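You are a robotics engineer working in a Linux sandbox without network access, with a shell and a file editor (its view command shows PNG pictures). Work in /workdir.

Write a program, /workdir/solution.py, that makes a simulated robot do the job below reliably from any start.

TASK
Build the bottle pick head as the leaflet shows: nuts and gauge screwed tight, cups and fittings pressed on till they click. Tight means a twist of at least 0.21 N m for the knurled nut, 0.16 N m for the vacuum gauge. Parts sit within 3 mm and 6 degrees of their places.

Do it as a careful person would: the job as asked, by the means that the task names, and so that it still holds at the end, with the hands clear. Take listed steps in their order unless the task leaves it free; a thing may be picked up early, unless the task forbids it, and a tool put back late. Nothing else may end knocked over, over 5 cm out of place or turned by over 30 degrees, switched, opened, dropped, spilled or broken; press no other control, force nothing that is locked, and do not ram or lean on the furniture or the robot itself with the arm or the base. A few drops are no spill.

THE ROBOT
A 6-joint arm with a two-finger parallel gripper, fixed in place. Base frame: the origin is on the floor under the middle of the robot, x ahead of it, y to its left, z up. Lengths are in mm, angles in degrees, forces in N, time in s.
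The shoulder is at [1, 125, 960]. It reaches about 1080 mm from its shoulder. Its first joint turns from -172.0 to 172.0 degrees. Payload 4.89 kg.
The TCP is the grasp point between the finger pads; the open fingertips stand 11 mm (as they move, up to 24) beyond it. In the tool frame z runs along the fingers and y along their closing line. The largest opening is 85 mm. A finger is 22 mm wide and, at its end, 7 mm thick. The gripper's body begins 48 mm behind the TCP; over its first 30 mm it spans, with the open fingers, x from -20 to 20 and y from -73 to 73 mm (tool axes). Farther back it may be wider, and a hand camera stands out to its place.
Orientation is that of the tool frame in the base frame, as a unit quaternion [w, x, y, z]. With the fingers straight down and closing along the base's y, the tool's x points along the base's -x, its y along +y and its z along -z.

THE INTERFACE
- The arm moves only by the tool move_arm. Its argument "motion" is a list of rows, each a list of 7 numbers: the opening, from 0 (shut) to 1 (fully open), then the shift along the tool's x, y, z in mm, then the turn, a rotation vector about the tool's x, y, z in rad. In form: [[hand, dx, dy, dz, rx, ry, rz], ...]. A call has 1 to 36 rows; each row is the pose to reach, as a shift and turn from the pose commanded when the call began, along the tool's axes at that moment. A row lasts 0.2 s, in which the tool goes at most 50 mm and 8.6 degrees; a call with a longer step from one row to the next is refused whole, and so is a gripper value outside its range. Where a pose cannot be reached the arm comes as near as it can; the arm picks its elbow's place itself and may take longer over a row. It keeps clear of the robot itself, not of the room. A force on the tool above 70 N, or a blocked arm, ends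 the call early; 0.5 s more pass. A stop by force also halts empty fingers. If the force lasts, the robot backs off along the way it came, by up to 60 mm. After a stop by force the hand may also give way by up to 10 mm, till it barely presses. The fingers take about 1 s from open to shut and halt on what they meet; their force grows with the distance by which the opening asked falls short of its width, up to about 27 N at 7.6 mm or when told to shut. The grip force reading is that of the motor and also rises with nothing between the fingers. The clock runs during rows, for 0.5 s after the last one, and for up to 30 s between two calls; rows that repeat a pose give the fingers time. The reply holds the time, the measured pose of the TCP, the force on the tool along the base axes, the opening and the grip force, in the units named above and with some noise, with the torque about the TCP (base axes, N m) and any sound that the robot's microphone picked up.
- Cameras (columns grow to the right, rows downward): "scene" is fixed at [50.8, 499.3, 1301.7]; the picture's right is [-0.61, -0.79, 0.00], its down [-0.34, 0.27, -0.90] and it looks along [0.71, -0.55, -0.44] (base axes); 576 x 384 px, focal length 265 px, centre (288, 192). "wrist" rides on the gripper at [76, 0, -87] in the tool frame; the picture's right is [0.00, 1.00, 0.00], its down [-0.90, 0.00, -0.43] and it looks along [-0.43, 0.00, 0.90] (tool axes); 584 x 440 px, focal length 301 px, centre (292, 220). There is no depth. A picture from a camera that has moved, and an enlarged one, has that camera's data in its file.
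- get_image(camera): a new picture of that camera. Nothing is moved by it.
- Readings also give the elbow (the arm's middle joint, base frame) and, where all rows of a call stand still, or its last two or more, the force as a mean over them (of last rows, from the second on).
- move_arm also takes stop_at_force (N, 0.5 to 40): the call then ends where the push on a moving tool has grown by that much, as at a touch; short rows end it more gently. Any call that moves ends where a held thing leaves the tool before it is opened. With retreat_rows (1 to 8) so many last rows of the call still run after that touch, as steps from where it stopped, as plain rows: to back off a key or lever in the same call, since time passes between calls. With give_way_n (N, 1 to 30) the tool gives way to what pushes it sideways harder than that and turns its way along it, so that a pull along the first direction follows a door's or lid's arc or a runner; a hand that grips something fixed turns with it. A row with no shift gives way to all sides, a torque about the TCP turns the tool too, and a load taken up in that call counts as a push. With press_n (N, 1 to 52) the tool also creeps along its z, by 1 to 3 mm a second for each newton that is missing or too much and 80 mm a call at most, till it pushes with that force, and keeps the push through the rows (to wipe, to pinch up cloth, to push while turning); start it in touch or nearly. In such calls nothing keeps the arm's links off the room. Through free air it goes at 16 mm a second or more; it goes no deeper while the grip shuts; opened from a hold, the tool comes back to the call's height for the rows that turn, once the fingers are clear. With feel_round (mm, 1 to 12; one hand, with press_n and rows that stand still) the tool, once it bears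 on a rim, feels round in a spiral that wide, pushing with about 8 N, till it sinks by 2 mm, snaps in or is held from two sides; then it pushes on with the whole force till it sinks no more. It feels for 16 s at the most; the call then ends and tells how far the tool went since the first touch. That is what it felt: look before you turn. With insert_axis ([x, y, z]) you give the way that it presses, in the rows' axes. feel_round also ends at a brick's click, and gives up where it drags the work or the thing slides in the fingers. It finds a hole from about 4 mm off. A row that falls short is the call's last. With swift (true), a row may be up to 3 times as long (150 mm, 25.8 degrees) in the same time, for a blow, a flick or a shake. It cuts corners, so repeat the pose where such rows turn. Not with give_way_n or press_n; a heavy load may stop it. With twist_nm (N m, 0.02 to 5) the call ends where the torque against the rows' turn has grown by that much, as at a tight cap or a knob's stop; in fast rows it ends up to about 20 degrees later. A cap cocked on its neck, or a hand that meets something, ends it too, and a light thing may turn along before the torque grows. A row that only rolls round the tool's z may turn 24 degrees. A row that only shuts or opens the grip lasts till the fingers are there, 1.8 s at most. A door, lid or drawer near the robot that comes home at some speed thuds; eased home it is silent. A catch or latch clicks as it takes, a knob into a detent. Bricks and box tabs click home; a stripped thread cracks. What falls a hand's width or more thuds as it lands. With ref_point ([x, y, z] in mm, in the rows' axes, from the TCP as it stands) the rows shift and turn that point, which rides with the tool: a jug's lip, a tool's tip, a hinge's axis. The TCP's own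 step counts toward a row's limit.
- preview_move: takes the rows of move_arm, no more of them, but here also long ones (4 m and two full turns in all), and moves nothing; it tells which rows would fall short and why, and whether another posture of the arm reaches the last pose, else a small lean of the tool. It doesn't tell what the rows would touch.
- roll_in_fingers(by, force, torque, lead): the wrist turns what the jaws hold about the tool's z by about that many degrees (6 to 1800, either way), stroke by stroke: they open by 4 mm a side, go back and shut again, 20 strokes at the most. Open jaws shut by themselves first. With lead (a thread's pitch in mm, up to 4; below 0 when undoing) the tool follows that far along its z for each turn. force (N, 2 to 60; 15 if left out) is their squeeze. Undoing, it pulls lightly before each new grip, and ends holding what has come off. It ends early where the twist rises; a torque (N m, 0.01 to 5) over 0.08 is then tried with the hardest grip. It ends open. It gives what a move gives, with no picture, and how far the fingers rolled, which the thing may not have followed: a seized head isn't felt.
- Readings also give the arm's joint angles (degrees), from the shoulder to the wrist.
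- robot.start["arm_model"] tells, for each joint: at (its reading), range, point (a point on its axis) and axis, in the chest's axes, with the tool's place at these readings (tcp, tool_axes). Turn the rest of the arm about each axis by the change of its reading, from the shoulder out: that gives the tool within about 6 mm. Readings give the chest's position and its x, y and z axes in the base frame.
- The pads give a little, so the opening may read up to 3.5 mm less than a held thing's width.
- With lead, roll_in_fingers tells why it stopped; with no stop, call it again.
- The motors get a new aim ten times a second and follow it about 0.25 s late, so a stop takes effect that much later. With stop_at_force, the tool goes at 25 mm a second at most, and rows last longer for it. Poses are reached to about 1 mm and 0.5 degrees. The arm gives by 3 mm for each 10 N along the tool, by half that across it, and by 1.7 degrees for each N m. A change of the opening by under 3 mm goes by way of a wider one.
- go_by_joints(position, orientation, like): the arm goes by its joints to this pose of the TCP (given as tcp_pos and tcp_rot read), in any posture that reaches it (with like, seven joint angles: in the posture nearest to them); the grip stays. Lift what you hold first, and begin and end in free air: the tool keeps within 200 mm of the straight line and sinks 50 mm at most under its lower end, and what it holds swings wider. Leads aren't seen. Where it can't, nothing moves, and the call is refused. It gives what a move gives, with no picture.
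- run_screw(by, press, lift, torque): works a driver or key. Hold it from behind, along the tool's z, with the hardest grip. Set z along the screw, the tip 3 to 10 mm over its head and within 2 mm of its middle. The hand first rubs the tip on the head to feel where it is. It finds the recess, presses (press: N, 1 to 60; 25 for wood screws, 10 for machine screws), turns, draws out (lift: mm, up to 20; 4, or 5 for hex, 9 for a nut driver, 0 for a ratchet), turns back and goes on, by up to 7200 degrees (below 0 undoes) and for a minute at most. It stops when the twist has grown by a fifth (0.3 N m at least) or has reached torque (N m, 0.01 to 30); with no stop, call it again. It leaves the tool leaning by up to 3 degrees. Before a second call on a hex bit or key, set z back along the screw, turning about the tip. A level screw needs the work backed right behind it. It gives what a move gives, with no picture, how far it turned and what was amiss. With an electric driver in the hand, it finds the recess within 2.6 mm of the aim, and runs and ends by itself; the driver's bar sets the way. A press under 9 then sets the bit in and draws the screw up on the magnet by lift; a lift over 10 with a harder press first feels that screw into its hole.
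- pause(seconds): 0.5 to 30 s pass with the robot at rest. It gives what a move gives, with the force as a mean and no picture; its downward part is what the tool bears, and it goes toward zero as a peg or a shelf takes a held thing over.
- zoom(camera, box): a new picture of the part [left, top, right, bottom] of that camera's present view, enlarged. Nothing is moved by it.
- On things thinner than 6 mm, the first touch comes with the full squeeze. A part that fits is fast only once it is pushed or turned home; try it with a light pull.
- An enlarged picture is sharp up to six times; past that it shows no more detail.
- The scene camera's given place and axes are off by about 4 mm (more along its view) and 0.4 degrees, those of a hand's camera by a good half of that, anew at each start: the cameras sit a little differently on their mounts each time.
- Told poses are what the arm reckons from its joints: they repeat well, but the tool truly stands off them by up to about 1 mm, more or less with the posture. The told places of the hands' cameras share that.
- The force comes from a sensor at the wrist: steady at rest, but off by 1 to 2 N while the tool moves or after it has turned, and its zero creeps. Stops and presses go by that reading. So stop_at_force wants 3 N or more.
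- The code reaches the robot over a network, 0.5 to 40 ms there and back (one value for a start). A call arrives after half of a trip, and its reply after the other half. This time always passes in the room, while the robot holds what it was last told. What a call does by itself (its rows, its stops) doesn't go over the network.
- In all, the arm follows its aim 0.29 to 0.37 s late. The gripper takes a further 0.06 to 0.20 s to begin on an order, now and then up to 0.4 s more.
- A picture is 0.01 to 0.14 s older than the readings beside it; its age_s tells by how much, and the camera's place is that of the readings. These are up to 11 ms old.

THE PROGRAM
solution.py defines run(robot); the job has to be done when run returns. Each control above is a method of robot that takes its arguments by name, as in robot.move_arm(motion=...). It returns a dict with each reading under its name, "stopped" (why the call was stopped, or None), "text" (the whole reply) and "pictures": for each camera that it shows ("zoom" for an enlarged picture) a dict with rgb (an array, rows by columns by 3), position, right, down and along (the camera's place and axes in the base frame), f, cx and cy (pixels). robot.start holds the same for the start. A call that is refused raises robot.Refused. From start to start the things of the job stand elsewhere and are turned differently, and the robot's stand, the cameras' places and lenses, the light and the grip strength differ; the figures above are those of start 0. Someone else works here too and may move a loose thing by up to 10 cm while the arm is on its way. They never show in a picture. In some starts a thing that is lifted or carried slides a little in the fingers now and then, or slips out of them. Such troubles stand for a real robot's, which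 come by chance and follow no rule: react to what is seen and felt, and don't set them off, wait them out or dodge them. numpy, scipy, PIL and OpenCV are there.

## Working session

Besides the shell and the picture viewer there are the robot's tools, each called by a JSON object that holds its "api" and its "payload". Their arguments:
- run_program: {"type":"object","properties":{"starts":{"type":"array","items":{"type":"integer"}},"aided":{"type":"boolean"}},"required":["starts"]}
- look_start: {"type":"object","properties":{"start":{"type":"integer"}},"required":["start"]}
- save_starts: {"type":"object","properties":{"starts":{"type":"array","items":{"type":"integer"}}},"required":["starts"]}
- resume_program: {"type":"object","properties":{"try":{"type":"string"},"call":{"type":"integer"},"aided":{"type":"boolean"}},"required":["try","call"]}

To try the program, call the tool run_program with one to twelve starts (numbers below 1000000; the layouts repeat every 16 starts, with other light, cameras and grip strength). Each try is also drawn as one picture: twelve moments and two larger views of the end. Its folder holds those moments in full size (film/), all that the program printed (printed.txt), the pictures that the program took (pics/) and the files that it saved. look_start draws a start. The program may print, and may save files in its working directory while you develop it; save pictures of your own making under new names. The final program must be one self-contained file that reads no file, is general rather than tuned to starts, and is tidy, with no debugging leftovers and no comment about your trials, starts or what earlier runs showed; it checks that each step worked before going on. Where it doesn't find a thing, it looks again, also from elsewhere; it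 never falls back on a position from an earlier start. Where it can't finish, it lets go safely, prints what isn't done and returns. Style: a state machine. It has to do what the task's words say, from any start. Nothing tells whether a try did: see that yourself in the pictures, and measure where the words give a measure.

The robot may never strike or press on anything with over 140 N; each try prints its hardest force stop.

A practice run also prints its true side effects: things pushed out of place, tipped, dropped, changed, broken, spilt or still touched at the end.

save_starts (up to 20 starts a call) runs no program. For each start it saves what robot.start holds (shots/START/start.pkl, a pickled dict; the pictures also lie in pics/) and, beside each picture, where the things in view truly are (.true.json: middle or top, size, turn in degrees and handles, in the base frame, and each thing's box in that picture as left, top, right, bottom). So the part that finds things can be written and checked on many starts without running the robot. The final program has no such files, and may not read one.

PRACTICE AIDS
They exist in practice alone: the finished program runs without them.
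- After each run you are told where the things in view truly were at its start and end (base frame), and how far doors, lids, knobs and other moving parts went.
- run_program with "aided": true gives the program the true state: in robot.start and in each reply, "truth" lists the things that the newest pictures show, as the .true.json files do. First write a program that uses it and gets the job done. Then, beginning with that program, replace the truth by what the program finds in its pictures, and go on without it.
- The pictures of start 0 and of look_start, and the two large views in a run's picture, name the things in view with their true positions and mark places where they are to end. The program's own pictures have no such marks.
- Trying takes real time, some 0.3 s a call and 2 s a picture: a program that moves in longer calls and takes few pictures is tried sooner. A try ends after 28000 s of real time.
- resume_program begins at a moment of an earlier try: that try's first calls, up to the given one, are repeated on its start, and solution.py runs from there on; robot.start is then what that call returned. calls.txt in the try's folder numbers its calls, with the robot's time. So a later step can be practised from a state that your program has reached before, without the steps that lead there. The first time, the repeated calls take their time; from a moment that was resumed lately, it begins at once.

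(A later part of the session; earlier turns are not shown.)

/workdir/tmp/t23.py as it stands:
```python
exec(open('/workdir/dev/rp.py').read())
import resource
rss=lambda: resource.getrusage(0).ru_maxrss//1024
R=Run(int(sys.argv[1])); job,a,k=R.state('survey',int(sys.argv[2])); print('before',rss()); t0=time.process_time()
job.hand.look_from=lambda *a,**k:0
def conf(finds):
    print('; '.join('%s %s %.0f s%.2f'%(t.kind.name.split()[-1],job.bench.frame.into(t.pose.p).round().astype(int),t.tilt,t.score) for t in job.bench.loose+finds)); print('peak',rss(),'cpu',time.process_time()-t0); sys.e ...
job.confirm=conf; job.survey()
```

```bash
cd /workdir && (python tmp/t23.py 79 40 & python tmp/t23.py 72 40; wait)
```

```text
before 115
bar [-109  -30  -36] 1 s0.77; sleeve [-136  428  -38] 0 s0.82; nut [157 308 -45] 1 s0.79; nut [-170   84  -45] 1 s0.79; fitting [ 182 -220  -33] 4 s0.68; cup [ -47 -146  -37] 180 s0.67; cup [-181  -57  -37] 1 s0.67; spring [ 45 484 -39] 4 s0.67; spring [-93 380 -39] 1 s0.66; cup [  32 -460  -37] 1 s0.66; spring [  4 480 -39] 1 s0.63; sleeve [-59  54 -42] 89 s0.61; fitting [143  45 -34] 2 s0.61; stem [ 79 395  -2] 0 s0.55; cup [ 124 -418  -37] 4 s0.52; stem [ 79 239  -2] 1 s0.51; spring [-133  103  -44] 90 s0.51; stem [ 79 343  -2] 0 s0.48; stem [ 79 291  -3] 0 s0.45; gauge [-107 -340  -33] 7 s0.41; sleeve [  77 -105  -42] 85 s0.32; fitting [-113 -184  -24] 87 s0.26; sleeve [ 77 104 -41] 85 s0.24; fitting [-115  110  -20] 68 s0.22; spring [ 78 -62 -37] 84 s0.20; spring [ 82 -80 -38] 86 s0.20; fitting [-115   92  -19] 68 s0.19; spring [ 83  63 -29] 34 s0.18; gauge [297  16 -24] 126 s0.13
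peak 259 cpu 28.514774351
before 117
bar [-115    0  -36] 2 s0.77; sleeve [154 322 -38] 0 s0.84; fitting [-107 -259  -34] 1 s0.72; fitting [ -42 -123  -34] 1 s0.69; cup [-157 -124  -37] 1 s0.69; cup [  14 -221  -19] 0 s0.68; nut [-95 169 -40] 52 s0.66; nut [-87 -71 -42] 34 s0.65; cup [ 128 -209  -37] 2 s0.61; cup [ 164 -334  -37] 179 s0.61; spring [-153   87  -45] 89 s0.61; spring [161 254 -40] 1 s0.58; spring [ 36 481 -40] 1 s0.56; stem [ 45 351  -3] 1 s0.56; stem [ 52 300  -3] 1 s0.54; spring [126 382 -40] 2 s0.52; stem [ 59 248  -3] 1 s0.52; stem [ 38 403  -3] 1 s0.51; gauge [ 201 -327  -32] 5 s0.44; sleeve [ 95 149 -38] 0 s0.44; sleeve [  75 -100  -42] 84 s0.28; sleeve [ 78 105 -42] 86 s0.24; spring [ 83 -62 -29] 41 s0.23; fitting [-113 -155  -24] 83 s0.22; nut [ 77 143 -37] 97 s0.22; fitting [-113  154  -24] 82 s0.21; spring [ 79 -86 -36] 85 s0.19; fitting [-118   76  -11] 156 s0.17; spring [-27 -81 -36] 76 s0.17
peak 260 cpu 29.282223591
```

{"api": "run_program", "payload": {"starts": [112,113,115,117,118,121,123,126], "aided": true}}

```text
start 112: the program ran to its end; ended at 1302 s after 561 calls; force stops 0; side effects: none; picture: runs/027_start112/film.png
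truly, at the start (base frame, mm): coil spring middle [603.0, 575.0, 752.0], turned -80.0 degrees; cup stem middle [803.0, 556.0, 790.0], turned -5.0 degrees; coil spring middle [788.0, 339.0, 752.0], turned 152.0 degrees; cup stem middle [798.0, 504.0, 790.0], turned -5.0 degrees; coil spring middle [884.0, 531.0, 752.0], turned 141.0 degrees; cup stem middle [793.0, 453.0, 790.0], turned -5.0 degrees; coil spring middle [675.0, 57.0, 752.0], turned 145.0 degrees; cup stem middle [788.0, 401.0, 790.0], turned -5.0 degrees; spacer sleeve middle [886.0, 465.0, 754.0], turned -27.0 degrees; spacer sleeve middle [715.0, 462.0, 772.0], turned 118.0 degrees; keeper bar middle [583.0, 189.0, 756.0], turned -95.0 degrees; suction cup middle [681.0, -302.0, 755.0], turned 72.0 degrees; suction cup middle [746.0, -283.0, 754.0], turned -23.0 degrees; suction cup middle [600.0, -193.0, 755.0], turned -8.0 degrees; suction cup middle [840.0, -249.0, 755.0], turned 38.0 degrees; knurled nut middle [557.0, 208.0, 750.0], turned 120.0 degrees
truly, at the end (base frame, mm): coil spring middle [770.0, 72.0, 801.0], turned -109.0 degrees; cup stem middle [770.0, 71.0, 816.0], turned -35.0 degrees; coil spring middle [770.0, 176.0, 800.0], turned 66.0 degrees; cup stem middle [770.0, 124.0, 816.0], turned -36.0 degrees; coil spring middle [770.0, 124.0, 801.0], turned 79.0 degrees; cup stem middle [770.0, 176.0, 816.0], turned -10.0 degrees; coil spring middle [769.0, 229.0, 801.0], turned 147.0 degrees; cup stem middle [770.0, 229.0, 816.0], turned -17.0 degrees; spacer sleeve middle [770.0, 290.0, 806.0], turned -53.0 degrees; spacer sleeve middle [770.0, 10.0, 806.0], turned 132.0 degrees; keeper bar middle [769.0, 149.0, 824.0], turned -90.0 degrees; suction cup middle [681.0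, -302.0, 755.0], turned 72.0 degrees; suction cup middle [746.0, -283.0, 754.0], turned -23.0 degrees; suction cup middle [600.0, -193.0, 755.0], turned -8.0 degrees; suction cup middle [840.0, -249.0, 755.0], turned 38.0 degrees; knurled nut middle [644.0, 9.0, 747.0], turned 105.0 degrees
pick: the coil spring seems to have moved
look: the coil spring is no longer where it was
put: forced
put: forced
pick: the arm did not get where it should (stopped in row 4: the force on the tool changed by as much as was asked; the commanded pose now lies on the row's line, as far along as the tool got)
put: forced
Not done: knurled nut, knurled nut, suction cup, suction cup, suction cup, suction cup, red air fitting, blue air fitting, vacuum gauge
cpu 214 wall 915

start 113: the program ran to its end; ended at 1595 s after 735 calls; force stops 0; side effects: none; picture: runs/027_start113/film.png
truly, at the start (base frame, mm): coil spring middle [563.0, 670.0, 752.0], turned -4.0 degrees; cup stem middle [471.0, 685.0, 790.0], turned 40.0 degrees; coil spring middle [479.0, 542.0, 770.0], turned 111.0 degrees; cup stem middle [505.0, 646.0, 790.0], turned 40.0 degrees; coil spring middle [267.0, 630.0, 752.0], turned -14.0 degrees; cup stem middle [538.0, 606.0, 790.0], turned 40.0 degrees; coil spring middle [427.0, 583.0, 770.0], turned 154.0 degrees; cup stem middle [571.0, 566.0, 790.0], turned 40.0 degrees; spacer sleeve middle [542.0, 507.0, 772.0], turned 98.0 degrees; spacer sleeve middle [556.0, 364.0, 774.0], turned -65.0 degrees; keeper bar middle [629.0, 273.0, 756.0], turned -46.0 degrees; suction cup middle [602.0, 163.0, 755.0], turned 60.0 degrees; suction cup middle [689.0, 143.0, 755.0], turned -63.0 degrees; suction cup middle [917.0, 251.0, 773.0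], turned -114.0 degrees; suction cup middle [1050.0, 298.0, 755.0], turned -119.0 degrees; knurled nut middle [419.0, 352.0, 747.0], turned 171.0 degrees
truly, at the end (base frame, mm): coil spring middle [668.0, 422.0, 800.0], turned -28.0 degrees; cup stem middle [630.0, 459.0, 816.0], turned 36.0 degrees; coil spring middle [631.0, 459.0, 800.0], turned -131.0 degrees; cup stem middle [741.0, 348.0, 816.0], turned 40.0 degrees; coil spring middle [741.0, 348.0, 800.0], turned -59.0 degrees; cup stem middle [705.0, 385.0, 816.0], turned 28.0 degrees; coil spring middle [704.0, 385.0, 800.0], turned 123.0 degrees; cup stem middle [667.0, 422.0, 816.0], turned -33.0 degrees; spacer sleeve middle [587.0, 501.0, 806.0], turned -169.0 degrees; spacer sleeve middle [786.0, 304.0, 806.0], turned -67.0 degrees; keeper bar middle [686.0, 403.0, 824.0], turned -45.0 degrees; suction cup middle [602.0, 163.0, 755.0], turned 60.0 degrees; suction cup middle [689.0, 143.0, 755.0], turned -63.0 degrees; suction cup middle [917.0, 251.0, 773.0], turned -114.0 degrees; suction cup middle [1050.0, 298.0, 755.0], turned -119.0 degrees; knurled nut middle [419.0, 352.0, 747.0], turned 171.0 degrees
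put: forced
put: forced
put: forced
put: forced
put: the cup stem slipped out of the fingers
put: forced
put: forced
put: forced
Not done: knurled nut, knurled nut, suction cup, suction cup, suction cup, suction cup, red air fitting, blue air fitting, vacuum gauge
cpu 320 wall 1184

start 115: the program ran to its end; ended at 1288 s after 591 calls; force stops 0; side effects: none; picture: runs/027_start115/film.png
truly, at the start (base frame, mm): coil spring middle [479.0, -143.0, 752.0], turned 71.0 degrees; cup stem middle [590.0, 88.0, 790.0], turned 0.0 degrees; coil spring middle [361.0, -211.0, 752.0], turned -78.0 degrees; cup stem middle [590.0, 36.0, 790.0], turned 0.0 degrees; coil spring middle [539.0, -114.0, 752.0], turned -120.0 degrees; cup stem middle [590.0, -16.0, 790.0], turned 0.0 degrees; coil spring middle [636.0, 89.0, 752.0], turned 13.0 degrees; cup stem middle [590.0, -68.0, 790.0], turned 0.0 degrees; spacer sleeve middle [612.0, 150.0, 754.0], turned -142.0 degrees; spacer sleeve middle [391.0, -92.0, 754.0], turned -89.0 degrees; keeper bar middle [405.0, -300.0, 756.0], turned -90.0 degrees; suction cup middle [447.0, -431.0, 755.0], turned -157.0 degrees; suction cup middle [343.0, -499.0, 755.0], turned 117.0 degrees; suction cup middle [620.0, -749.0, 755.0], turned 120.0 degrees; suction cup middle [498.0, -517.0, 773.0], turned -102.0 degrees; knurled nut middle [460.0, 101.0, 765.0], turned -161.0 degrees
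truly, at the end (base frame, mm): 
put: forced
put: forced
put: forced
finish: the arm did not get where it should (out of reach)
Not done: keeper bar, knurled nut, knurled nut, suction cup, suction cup, suction cup, suction cup, red air fitting, blue air fitting, vacuum gauge
cpu 154 wall 881

start 117: the program ran to its end; ended at 815 s after 380 calls; force stops 0; side effects: none; picture: runs/027_start117/film.png
truly, at the start (base frame, mm): coil spring middle [783.0, 453.0, 752.0], turned -122.0 degrees; cup stem middle [723.0, 527.0, 790.0], turned -3.0 degrees; coil spring middle [659.0, 511.0, 770.0], turned 24.0 degrees; cup stem middle [720.0, 475.0, 790.0], turned -3.0 degrees; coil spring middle [534.0, 555.0, 752.0], turned 0.0 degrees; cup stem middle [717.0, 423.0, 790.0], turned -3.0 degrees; coil spring middle [462.0, 512.0, 752.0], turned 76.0 degrees; cup stem middle [715.0, 371.0, 790.0], turned -3.0 degrees; spacer sleeve middle [458.0, 367.0, 754.0], turned -15.0 degrees; spacer sleeve middle [649.0, 638.0, 754.0], turned 92.0 degrees; keeper bar middle [505.0, 200.0, 756.0], turned -90.0 degrees; suction cup middle [567.0, 149.0, 755.0], turned 168.0 degrees; suction cup middle [543.0, -83.0, 773.0], turned -150.0 degrees; suction cup middle [710.0, -113.0, 773.0], turned -55.0 degrees; suction cup middle [522.0, 15.0, 755.0], turned -117.0 degrees; knurled nut middle [786.0, 499.0, 747.0], turned 58.0 degrees
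truly, at the end (base frame, mm): coil spring middle [670.0, 279.0, 801.0], turned -133.0 degrees; cup stem middle [670.0, 122.0, 816.0], turned -17.0 degrees; coil spring middle [670.0, 226.0, 800.0], turned -36.0 degrees; cup stem middle [670.0, 174.0, 816.0], turned -18.0 degrees; coil spring middle [670.0, 122.0, 800.0], turned -45.0 degrees; cup stem middle [670.0, 226.0, 816.0], turned -18.0 degrees; coil spring middle [670.0, 174.0, 801.0], turned 31.0 degrees; cup stem middle [670.0, 279.0, 816.0], turned 12.0 degrees; spacer sleeve middle [670.0, 340.0, 806.0], turned -14.0 degrees; spacer sleeve middle [670.0, 60.0, 806.0], turned 68.0 degrees; keeper bar middle [669.0, 200.0, 824.0], turned -90.0 degrees; suction cup middle [567.0, 149.0, 755.0], turned 168.0 degrees; suction cup middle [543.0, -83.0, 773.0], turned -150.0 degrees; suction cup middle [710.0, -113.0, 773.0], turned -55.0 degrees; suction cup middle [522.0, 15.0, 755.0], turned -117.0 degrees; knurled nut middle [786.0, 499.0, 747.0], turned 58.0 degrees
put: forced
put: forced
put: forced
put: forced
Not done: knurled nut, knurled nut, suction cup, suction cup, suction cup, suction cup, red air fitting, blue air fitting, vacuum gauge
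cpu 91 wall 563

start 118: the program ran to its end; ended at 763 s after 339 calls; force stops 0; side effects: none; picture: runs/027_start118/film.png
truly, at the start (base frame, mm): coil spring middle [658.0, 589.0, 752.0], turned -171.0 degrees; cup stem middle [740.0, 538.0, 790.0], turned 0.0 degrees; coil spring middle [515.0, 481.0, 752.0], turned -49.0 degrees; cup stem middle [740.0, 486.0, 790.0], turned 0.0 degrees; coil spring middle [514.0, 392.0, 752.0], turned 112.0 degrees; cup stem middle [740.0, 434.0, 790.0], turned 0.0 degrees; cup stem middle [740.0, 382.0, 790.0], turned 0.0 degrees; spacer sleeve middle [634.0, 501.0, 772.0], turned 13.0 degrees; spacer sleeve middle [569.0, 602.0, 754.0], turned 105.0 degrees; keeper bar middle [555.0, 150.0, 756.0], turned -90.0 degrees; suction cup middle [531.0, -106.0, 755.0], turned 73.0 degrees; suction cup middle [551.0, -173.0, 755.0], turned 155.0 degrees; suction cup middle [731.0, -29.0, 756.0], turned -3.0 degrees; suction cup middle [776.0, 105.0, 755.0], turned 134.0 degrees; knurled nut middle [491.0, 208.0, 747.0], turned 121.0 degrees; blue air fitting middle [612.0, 191.0, 758.0], turned -176.0 degrees
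truly, at the end (base frame, mm): coil spring middle [720.0, 72.0, 800.0], turned 113.0 degrees; cup stem middle [720.0, 72.0, 816.0], turned -15.0 degrees; coil spring middle [720.0, 124.0, 800.0], turned -79.0 degrees; cup stem middle [720.0, 124.0, 816.0], turned -146.0 degrees; coil spring middle [720.0, 176.0, 800.0], turned 82.0 degrees; cup stem middle [720.0, 176.0, 816.0], turned -14.0 degrees; coil spring middle [720.0, 228.0, 800.0], turned 9.0 degrees; cup stem middle [720.0, 228.0, 816.0], turned -11.0 degrees; spacer sleeve middle [720.0, 290.0, 806.0], turned -4.0 degrees; spacer sleeve middle [719.0, 10.0, 806.0], turned 74.0 degrees; keeper bar middle [720.0, 150.0, 824.0], turned -90.0 degrees; suction cup middle [531.0, -106.0, 755.0], turned 73.0 degrees; suction cup middle [551.0, -173.0, 755.0], turned 155.0 degrees; suction cup middle [731.0, -29.0, 756.0], turned -3.0 degrees; suction cup middle [795.0, 88.0, 756.0], turned 48.0 degrees; knurled nut middle [491.0, 208.0, 747.0], turned 121.0 degrees
pick: the spacer sleeve seems to have moved
look: the spacer sleeve is no longer where it was
put: forced
put: forced
Not done: knurled nut, knurled nut, suction cup, suction cup, suction cup, suction cup, red air fitting, blue air fitting, vacuum gauge
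cpu 89 wall 540

start 121: the program ran to its end; ended at 1262 s after 587 calls; force stops 0; side effects: none; picture: runs/027_start121/film.png
truly, at the start (base frame, mm): cup stem middle [690.0, 588.0, 790.0], turned 0.0 degrees; cup stem middle [690.0, 536.0, 790.0], turned 0.0 degrees; cup stem middle [690.0, 484.0, 790.0], turned 0.0 degrees; cup stem middle [690.0, 432.0, 790.0], turned 0.0 degrees; spacer sleeve middle [569.0, 359.0, 754.0], turned 67.0 degrees; spacer sleeve middle [591.0, 610.0, 772.0], turned 44.0 degrees; keeper bar middle [482.0, 286.0, 756.0], turned -96.0 degrees; suction cup middle [744.0, 149.0, 755.0], turned -84.0 degrees; suction cup middle [599.0, -91.0, 773.0], turned 72.0 degrees; suction cup middle [499.0, -170.0, 755.0], turned 82.0 degrees; suction cup middle [470.0, -97.0, 755.0], turned 19.0 degrees; knurled nut middle [460.0, 535.0, 747.0], turned -93.0 degrees; blue air fitting middle [810.0, -36.0, 758.0], turned 46.0 degrees; knurled nut middle [566.0, 154.0, 747.0], turned 55.0 degrees; red air fitting middle [487.0, 90.0, 758.0], turned 180.0 degrees; vacuum gauge middle [753.0, 46.0, 759.0], turned -166.0 degrees
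truly, at the end (base frame, mm): coil spring middle [670.0, 122.0, 800.0], turned -38.0 degrees; cup stem middle [670.0, 122.0, 816.0], turned -32.0 degrees; coil spring middle [670.0, 174.0, 800.0], turned -132.0 degrees; cup stem middle [670.0, 174.0, 816.0], turned -15.0 degrees; coil spring middle [670.0, 278.0, 800.0], turned 140.0 degrees; cup stem middle [670.0, 226.0, 816.0], turned -15.0 degrees; coil spring middle [670.0, 226.0, 800.0], turned -44.0 degrees; cup stem middle [670.0, 278.0, 816.0], turned -167.0 degrees; spacer sleeve middle [670.0, 341.0, 806.0], turned 82.0 degrees; spacer sleeve middle [670.0, 59.0, 806.0], turned 28.0 degrees; keeper bar middle [670.0, 201.0, 824.0], turned -90.0 degrees; suction cup middle [744.0, 149.0, 755.0], turned -84.0 degrees; suction cup middle [599.0, -91.0, 773.0], turned 72.0 degrees; suction cup middle [499.0, -170.0, 755.0], turned 82.0 degrees; suction cup middle [470.0, -97.0, 755.0], turned 19.0 degrees; knurled nut middle [460.0, 535.0, 747.0], turned -93.0 degrees
put: forced
put: the coil spring slipped out of the fingers
put: forced
put: the keeper bar slipped out of the fingers
put: forced
put: forced
shove: the fingers cannot get at the keeper bar
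Not done: knurled nut, knurled nut, suction cup, suction cup, suction cup, suction cup, red air fitting, blue air fitting, vacuum gauge
cpu 162 wall 867

start 123: the program ran to its end; ended at 1141 s after 511 calls; force stops 0; side effects: none; picture: runs/027_start123/film.png
truly, at the start (base frame, mm): coil spring middle [517.0, -55.0, 752.0], turned -19.0 degrees; cup stem middle [700.0, 109.0, 790.0], turned 0.0 degrees; coil spring middle [600.0, 186.0, 752.0], turned -145.0 degrees; cup stem middle [700.0, 57.0, 790.0], turned 0.0 degrees; coil spring middle [773.0, -58.0, 752.0], turned -88.0 degrees; cup stem middle [700.0, 5.0, 790.0], turned 0.0 degrees; cup stem middle [700.0, -47.0, 790.0], turned 0.0 degrees; spacer sleeve middle [583.0, -153.0, 754.0], turned 103.0 degrees; spacer sleeve middle [516.0, -93.0, 754.0], turned -128.0 degrees; keeper bar middle [530.0, -411.0, 756.0], turned -88.0 degrees; suction cup middle [578.0, -448.0, 756.0], turned -85.0 degrees; suction cup middle [550.0, -760.0, 755.0], turned 68.0 degrees; suction cup middle [457.0, -497.0, 755.0], turned -13.0 degrees; suction cup middle [608.0, -704.0, 773.0], turned -93.0 degrees; knurled nut middle [459.0, -330.0, 747.0], turned 102.0 degrees; blue air fitting middle [560.0, -638.0, 758.0], turned 14.0 degrees
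truly, at the end (base frame, mm): coil spring middle [670.0, -326.0, 800.0], turned -29.0 degrees; cup stem middle [671.0, -378.0, 816.0], turned 61.0 degrees; coil spring middle [670.0, -378.0, 800.0], turned 170.0 degrees; cup stem middle [671.0, -326.0, 816.0], turned -102.0 degrees; coil spring middle [670.0, -274.0, 800.0], turned -103.0 degrees; cup stem middle [670.0, -274.0, 816.0], turned 0.0 degrees; coil spring middle [670.0, -221.0, 800.0], turned 142.0 degrees; cup stem middle [670.0, -221.0, 816.0], turned -71.0 degrees; spacer sleeve middle [670.0, -159.0, 806.0], turned 104.0 degrees; spacer sleeve middle [671.0, -440.0, 806.0], turned -82.0 degrees; keeper bar middle [670.0, -300.0, 824.0], turned -90.0 degrees; suction cup middle [578.0, -448.0, 756.0], turned -85.0 degrees; suction cup middle [550.0, -760.0, 755.0], turned 68.0 degrees; suction cup middle [457.0, -497.0, 755.0], turned -13.0 degrees; suction cup middle [608.0, -704.0, 773.0], turned -93.0 degrees; knurled nut middle [459.0, -330.0, 747.0], turned 102.0 degrees
put: forced
put: forced
put: forced
put: forced
put: forced
put: forced
put: forced
Not done: knurled nut, knurled nut, suction cup, suction cup, suction cup, suction cup, red air fitting, blue air fitting, vacuum gauge
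cpu 158 wall 792

start 126: the program ran to its end; ended at 2636 s after 1141 calls; force stops 0; side effects: none; picture: runs/027_start126/film.png
truly, at the start (base frame, mm): coil spring middle [572.0, 486.0, 752.0], turned 112.0 degrees; cup stem middle [801.0, 486.0, 790.0], turned 13.0 degrees; coil spring middle [524.0, 444.0, 752.0], turned 114.0 degrees; cup stem middle [812.0, 435.0, 790.0], turned 13.0 degrees; coil spring middle [482.0, 104.0, 752.0], turned -10.0 degrees; cup stem middle [824.0, 384.0, 790.0], turned 13.0 degrees; coil spring middle [624.0, 527.0, 752.0], turned 178.0 degrees; cup stem middle [835.0, 333.0, 790.0], turned 13.0 degrees; spacer sleeve middle [820.0, 157.0, 754.0], turned -79.0 degrees; spacer sleeve middle [668.0, 367.0, 754.0], turned 179.0 degrees; keeper bar middle [540.0, 59.0, 756.0], turned -90.0 degrees; suction cup middle [615.0, -416.0, 755.0], turned -76.0 degrees; suction cup middle [630.0, -277.0, 755.0], turned 113.0 degrees; suction cup middle [839.0, -199.0, 773.0], turned -180.0 degrees; suction cup middle [523.0, -273.0, 755.0], turned -128.0 degrees; knurled nut middle [695.0, 505.0, 747.0], turned 109.0 degrees
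truly, at the end (base frame, mm): 
pick: the coil spring seems to have moved
look: the coil spring is no longer where it was
put: forced
check: the coil spring did not stay on its seat
put: the cup stem does not go home
put: the cup stem does not go home
put: the cup stem does not go home
put: the cup stem does not go home
put: the cup stem does not go home
put: the cup stem slipped out of the fingers
put: the coil spring sits badly in the fingers
look: the red air fitting is no longer where it was
put: forced
put: forced
Not done: keeper bar, knurled nut, knurled nut, suction cup, suction cup, suction cup, suction cup, red air fitting, blue air fitting, vacuum gauge
cpu 317 wall 1674
```

```bash
cd /workdir && wc -l src/*.py && ls && cat build.sh
```

```text
  248 src/a_core.py
  332 src/b_shapes.py
  421 src/c_vision.py
  148 src/d_bench.py
  349 src/e_plan.py
  253 src/f_skills.py
  279 src/g_job.py
 2030 total
build.sh
dev
lg
old
pics
runs
shots
sm
solution.py
src
start0
tb
tmp
#!/bin/bash
# build.sh [dev [hookfile]]
cd /workdir; cat src/*.py > solution.py
if [ "$1" = dev ]; then cat dev/tail.py $2 >> solution.py; fi
python -c "import ast;ast.parse(open('solution.py').read())"; wc -l solution.py
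```

```bash
cd /workdir && cat src/g_job.py
```

```text
# ----------------------------------------------------------------- the job

# Bearings at which the manifold is looked for.
BEARINGS = (15, 55, -30, -70, 90, 35, -10, -50, 75)
# Views that calibrate the camera: ring, yaw, slope, distance and angle off the fingers' line.
RING_VIEWS = ((0, 0, 20, 330, 20), (1, 0, 20, 330, 20), (1, 0, 8, 190, 30), (1, 110, 28, 190, 28), (1, 0, 28, 190, 28),
              (0, 0, 0, 190, 0), (0, 0, 48, 210, 32), (0, -110, 28, 190, 28))
# Views of the bench: u, v, yaw and slope.  The second round is for things that the first one missed.
SURVEY_ROUNDS = (
    [(-70, v, 0, 24) for v in (-450, -225, 0, 225, 450)] + [(130, v, -90, 16) for v in (400, 80, -240)]
    + [(130, v, 90, 16) for v in (-400, -80, 240)],
    [(250, 450, 0, 35), (0, 330, -40, 45), (90, 110, -125, 35), (-20, 60, 0, 52), (220, 0, 0, 35),
     (-20, -60, 20, 50), (90, -110, 125, 35), (0, -330, 40, 45), (250, -450, 0, 35)])
# The same for a search round a place.
SEARCH_VIEWS = ((0, 20, -115, 30), (-20, 0, -35, 30), (-20, 0, 35, 30), (0, -20, 115, 30))
MOST_TRIES = 13


class State(enum.Enum):
    FIND = enum.auto()
    CALIBRATE = enum.auto()
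    SURVEY = enum.auto()
    SEARCH = enum.auto()
    CHOOSE = enum.auto()
    LOOK = enum.auto()
    PLAN = enum.auto()
    SHOVE = enum.auto()
    PICK = enum.auto()
    PUT = enum.auto()
    CHECK = enum.auto()
    TIGHTEN = enum.auto()
    RECOVER = enum.auto()
    REVIEW = enum.auto()
    FINISH = enum.auto()


class Job:
    """The state machine: each state is the method of its name, which returns the next state."""

    def __init__(self, robot):
        self.robot, self.arm = robot, Arm(robot)
        self.eye = Eye(robot, self.arm)
        self.rings = self.bench = self.hand = self.planner = None
        self.seat = None    # the seat that is next to be filled
        self.thing = None   # the part that is being dealt with
        self.stance = None  # from where it is taken
        self.goal = None    # the seat to which it goes, on the manifold or on the table
        self.aside = False  # whether it is only moved out of the way
        self.scene = None   # the place where that part was last known to be
        self.troubles = 0

    def run(self):
        state = State.FIND
        while state:
            try:
                state = getattr(self, state.name.lower())()
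            except (Trouble, self.robot.Refused) as trouble:
                print(f"{state.name.lower()}: {trouble}")
                self.troubles += 1
                self.scene = self.arm.pose.p if state is State.PUT else self.scene
                state = None if state is State.FINISH else State.RECOVER if self.troubles < 40 else State.FINISH
        self.report()

    def find(self):
        """Sweeps the camera over the room in front till it sees the manifold's two rings."""
        arm, height = self.arm, self.arm.base[2] - 168
        arm.opening = FULL_OPENING
        arm.move(arm.aim.shifted(max(height + 310 - arm.aim.p[2], 0) * Z), settle=0)
        for bearing in BEARINGS:
            centre = level(arm.base) + 640 * direction(bearing) + height * Z
            arm.move(*arm.sweep(vantage(centre, bearing, 24, 480, 12), 38))
            self.rings = find_rings(self.eye.overview(), centre)
            if self.rings is not None:
                return State.CALIBRATE
        return State.FINISH

    def calibrate(self):
        """Looks at the rings from several sides, to learn where the manifold is and how the camera sits."""
        arm, eye, sightings, offsets = self.arm, self.eye, [], []
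        self.set_up_bench()
        for ring, yaw, slope, distance, off in RING_VIEWS:
            bearing = heading(self.rings[ring] - arm.base) - 10
            self.hand.look_from(vantage(self.rings[ring], bearing + yaw, slope, distance, off), floor=110)
            for which in (0, 1) if distance > 300 else (ring,):
                view = eye.close_up(self.rings[which], 65)
                pixel = ring_pixel(view, self.rings[which], red=bool(which))
                offsets.append(view.tool.p - arm.pose.p)
                sightings += [(view, which, pixel)] * (pixel is not None)
            eye.mount, self.rings = adjust(sightings, self.rings)
        if len(sightings) < len(RING_VIEWS) or abs(norm(self.rings[0] - self.rings[1]) - PORT_SPACING) > 1.5:
            raise Trouble("the manifold's rings were not seen well")
        arm.rebase(np.mean(offsets, 0))
        self.set_up_bench()
        return State.SURVEY

    def set_up_bench(self):
        blue, red = self.rings
        self.bench = Bench(Pose((blue + red) / 2 - RING_HEIGHT * Z, turn(Z, heading(blue - red) - 90)))
        self.hand = Hand(self.robot, self.arm, self.eye, self.bench)
        self.planner, self.scene = self.hand.planner, self.bench.frame.p

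    def shoot(self, shots, distance):
        """Pictures of places on the table."""
        frame, views = self.bench.frame, []
        for u, v, yaw, slope in shots:
            target = frame.out([u, v, TABLE])
            pose = vantage(target, heading(frame.R[:, 0]) + yaw, slope, distance, 12)
            self.hand.look_from(self.planner.within_reach(pose, target), floor=distance / 3)
            views += self.eye.overview()
        return views

    def survey(self):
        """Looks over the whole bench and finds everything on it anew."""
        bench, views = self.bench, []
        bench.loose = []
        for shots in SURVEY_ROUNDS:
            views += self.shoot(shots, 440)
            self.eye.learn_grey(views)
            bench.furnish(views)
            self.confirm(bench.finds(views, bench.frame.p, 620))
            if bench.complete:
                break
        return State.CHOOSE

    def search(self):
        """Looks for a part that has gone astray round the place where it was last."""
        bench, (u, v, _) = self.bench, self.bench.frame.into(self.scene)
        views = self.shoot([(u + du, v + dv, yaw, slope) for du, dv, yaw, slope in SEARCH_VIEWS], 360)
        self.confirm(bench.finds(views, self.scene, 170))
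        return State.CHOOSE if bench.complete else State.SURVEY

    def confirm(self, finds):
        """Takes the best finds of each kind as the loose parts, after a close look at the doubtful ones."""
        bench = self.bench
        for thing in finds:
            if bench.missing(thing.kind) > 0:
                thing = thing if thing.score > SURELY_SEEN - 0.08 else self.hand.examine(thing)
                bench.loose += distinct([thing] if thing else [], bench.loose + bench.fitted)

    def choose(self):
        """Picks the next seat and a part for it."""
        self.seat = next((seat for seat in self.bench.seats if not seat.done), None)
        if not self.seat or self.seat.tries >= MOST_TRIES:
            return State.FINISH
        self.seat.tries += 1
        if self.seat.filled:
            return State.CHECK
        parts = [thing for thing in self.bench.loose if thing.kind is self.seat.kind]
        if not parts:
            self.seat.tries += 3
            return State.SURVEY
        self.thing, self.aside = min(parts, key=lambda thing: norm(thing.pose.p - self.arm.aim.p)), False
        return State.LOOK

    def look(self):
        """Makes sure of the part's pose just before it is taken."""
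        thing = self.thing
        self.scene, self.thing = thing.pose.p, self.hand.examine(thing)
        self.bench.loose.remove(thing)
        if not self.thing:
            raise Trouble(f"the {thing.kind.name} is no longer where it was")
        self.bench.loose.append(self.thing)
        return State.PLAN

    def plan(self):
        """Decides whether the part goes to its seat, or to a free place first, or another one must make way."""
        thing, others = self.thing, [other for other in self.bench.loose if other is not self.thing]
        plan = self.planner.errand(thing, None if self.aside else self.seat)
        if plan:
            in_way = riders(thing, others)
        else:
            others = [other for other in others if other.kind is not BAR]
            plan = self.planner.errand(thing, None if self.aside else self.seat, others)
            if not plan:
                return State.SHOVE
            in_way = [other for other in others if self.planner.touches(plan[0], other)]
        for other in in_way:
            if not self.aside and self.planner.errand(other, None):
                self.thing, self.aside = other, True
                return State.LOOK
        self.stance, self.goal = plan
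        return State.PICK

    def shove(self):
        """Pushes a part that lies in a tight place out of it."""
        shove = self.planner.shove(self.thing)
        if not shove:
            raise Trouble(f"the fingers cannot get at the {self.thing.kind.name}")
        self.scene = self.thing.pose.p + shove.shift
        self.hand.shove(self.thing, shove)
        return State.SEARCH

    def pick(self):
        self.hand.pick(self.thing, self.stance)
        return State.PUT

    def put(self):
        self.set_down(self.goal)
        return State.CHECK if self.goal is self.seat else State.CHOOSE

    def set_down(self, seat):
        stance = self.hand.put(seat)
        if seat is self.seat:
            seat.filled = True
        else:
            self.bench.loose.append(Thing(seat.kind, stance.pose @ stance.hold.pose))
            self.planner.failed += [stance.pose] * bool(seat.part.tilt > 1)
        self.hand.let_go(stance.opening, stance.hold.reach)

    def inspect(self, seat):
        """Looks whether a part sits on a seat; one that is there but does not sit right counts as loose."""
        self.thing = self.hand.examine(seat.part, seated=True)
        seat.filled = bool(self.thing and seat.holds(self.thing))
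        if self.thing and not seat.filled:
            self.bench.loose.append(self.thing)

    def check(self):
        self.scene = self.seat.pose.p
        self.inspect(self.seat)
        if not self.seat.filled:
            raise Trouble(f"the {self.seat.kind.name} did not stay on its seat")
        return State.CHOOSE if self.seat.done else State.TIGHTEN

    def tighten(self):
        """Screws the part down, and looks whether it has reached the end of its thread."""
        seat = self.seat
        twisted = self.hand.tighten(seat, self.thing)
        home = Thing(seat.kind, seat.pose.shifted(-seat.thread[0] * Z))
        part = self.hand.examine(home, seated=True)
        seat.tight = bool(twisted and part and norm(part.pose.p - home.pose.p) < 2)
        return State.CHOOSE

    def recover(self):
        """Gets the hand free and empty after a trouble."""
        if not self.hand or self.eye.grey is None:
            return State.FIND
        self.free_hand()
        return State.REVIEW if self.seat else State.SURVEY

    def review(self):
        """Looks whether a lost part has fallen onto a seat, or a spring off one."""
        bench = self.bench
        for seat in bench.seats:
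            if not seat.filled and bench.missing(seat.kind) > 0 and norm(level(seat.pose.p - self.scene)) < 35:
                self.inspect(seat)
        for seat in bench.exposed_springs():
            if norm(level(seat.pose.p - self.scene)) < 110:
                self.inspect(seat)
        if not bench.complete:
            return State.SEARCH
        return State.CHOOSE if self.seat.tries % 4 else State.SURVEY

    def free_hand(self):
        arm, hand = self.arm, self.hand
        if hand.hold:
            try:
                return hand.unload()
            finally:
                self.scene = arm.pose.p
        if arm.opening < arm.width - 2:
            arm.grip(min(arm.width + 8, FULL_OPENING))
        arm.move(arm.aim.at(0, 0, -45), step=5, stop_at_force=15)

    def finish(self):
        """Leaves the hand empty and well above the work."""
        if self.hand:
            self.free_hand()
            above = self.bench.frame.out([-90, 0, 260])
            self.hand.travel(Pose(above, tool_axes(heading(above - self.arm.base))), floor=150)

    def report(self):
        left = [seat.kind.name for seat in self.bench.seats if not seat.done] if self.bench else ["no manifold found"]
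        print("Not done: " + ", ".join(left) if left else "The pick head is built.")


def run(robot):
    Job(robot).run()
```

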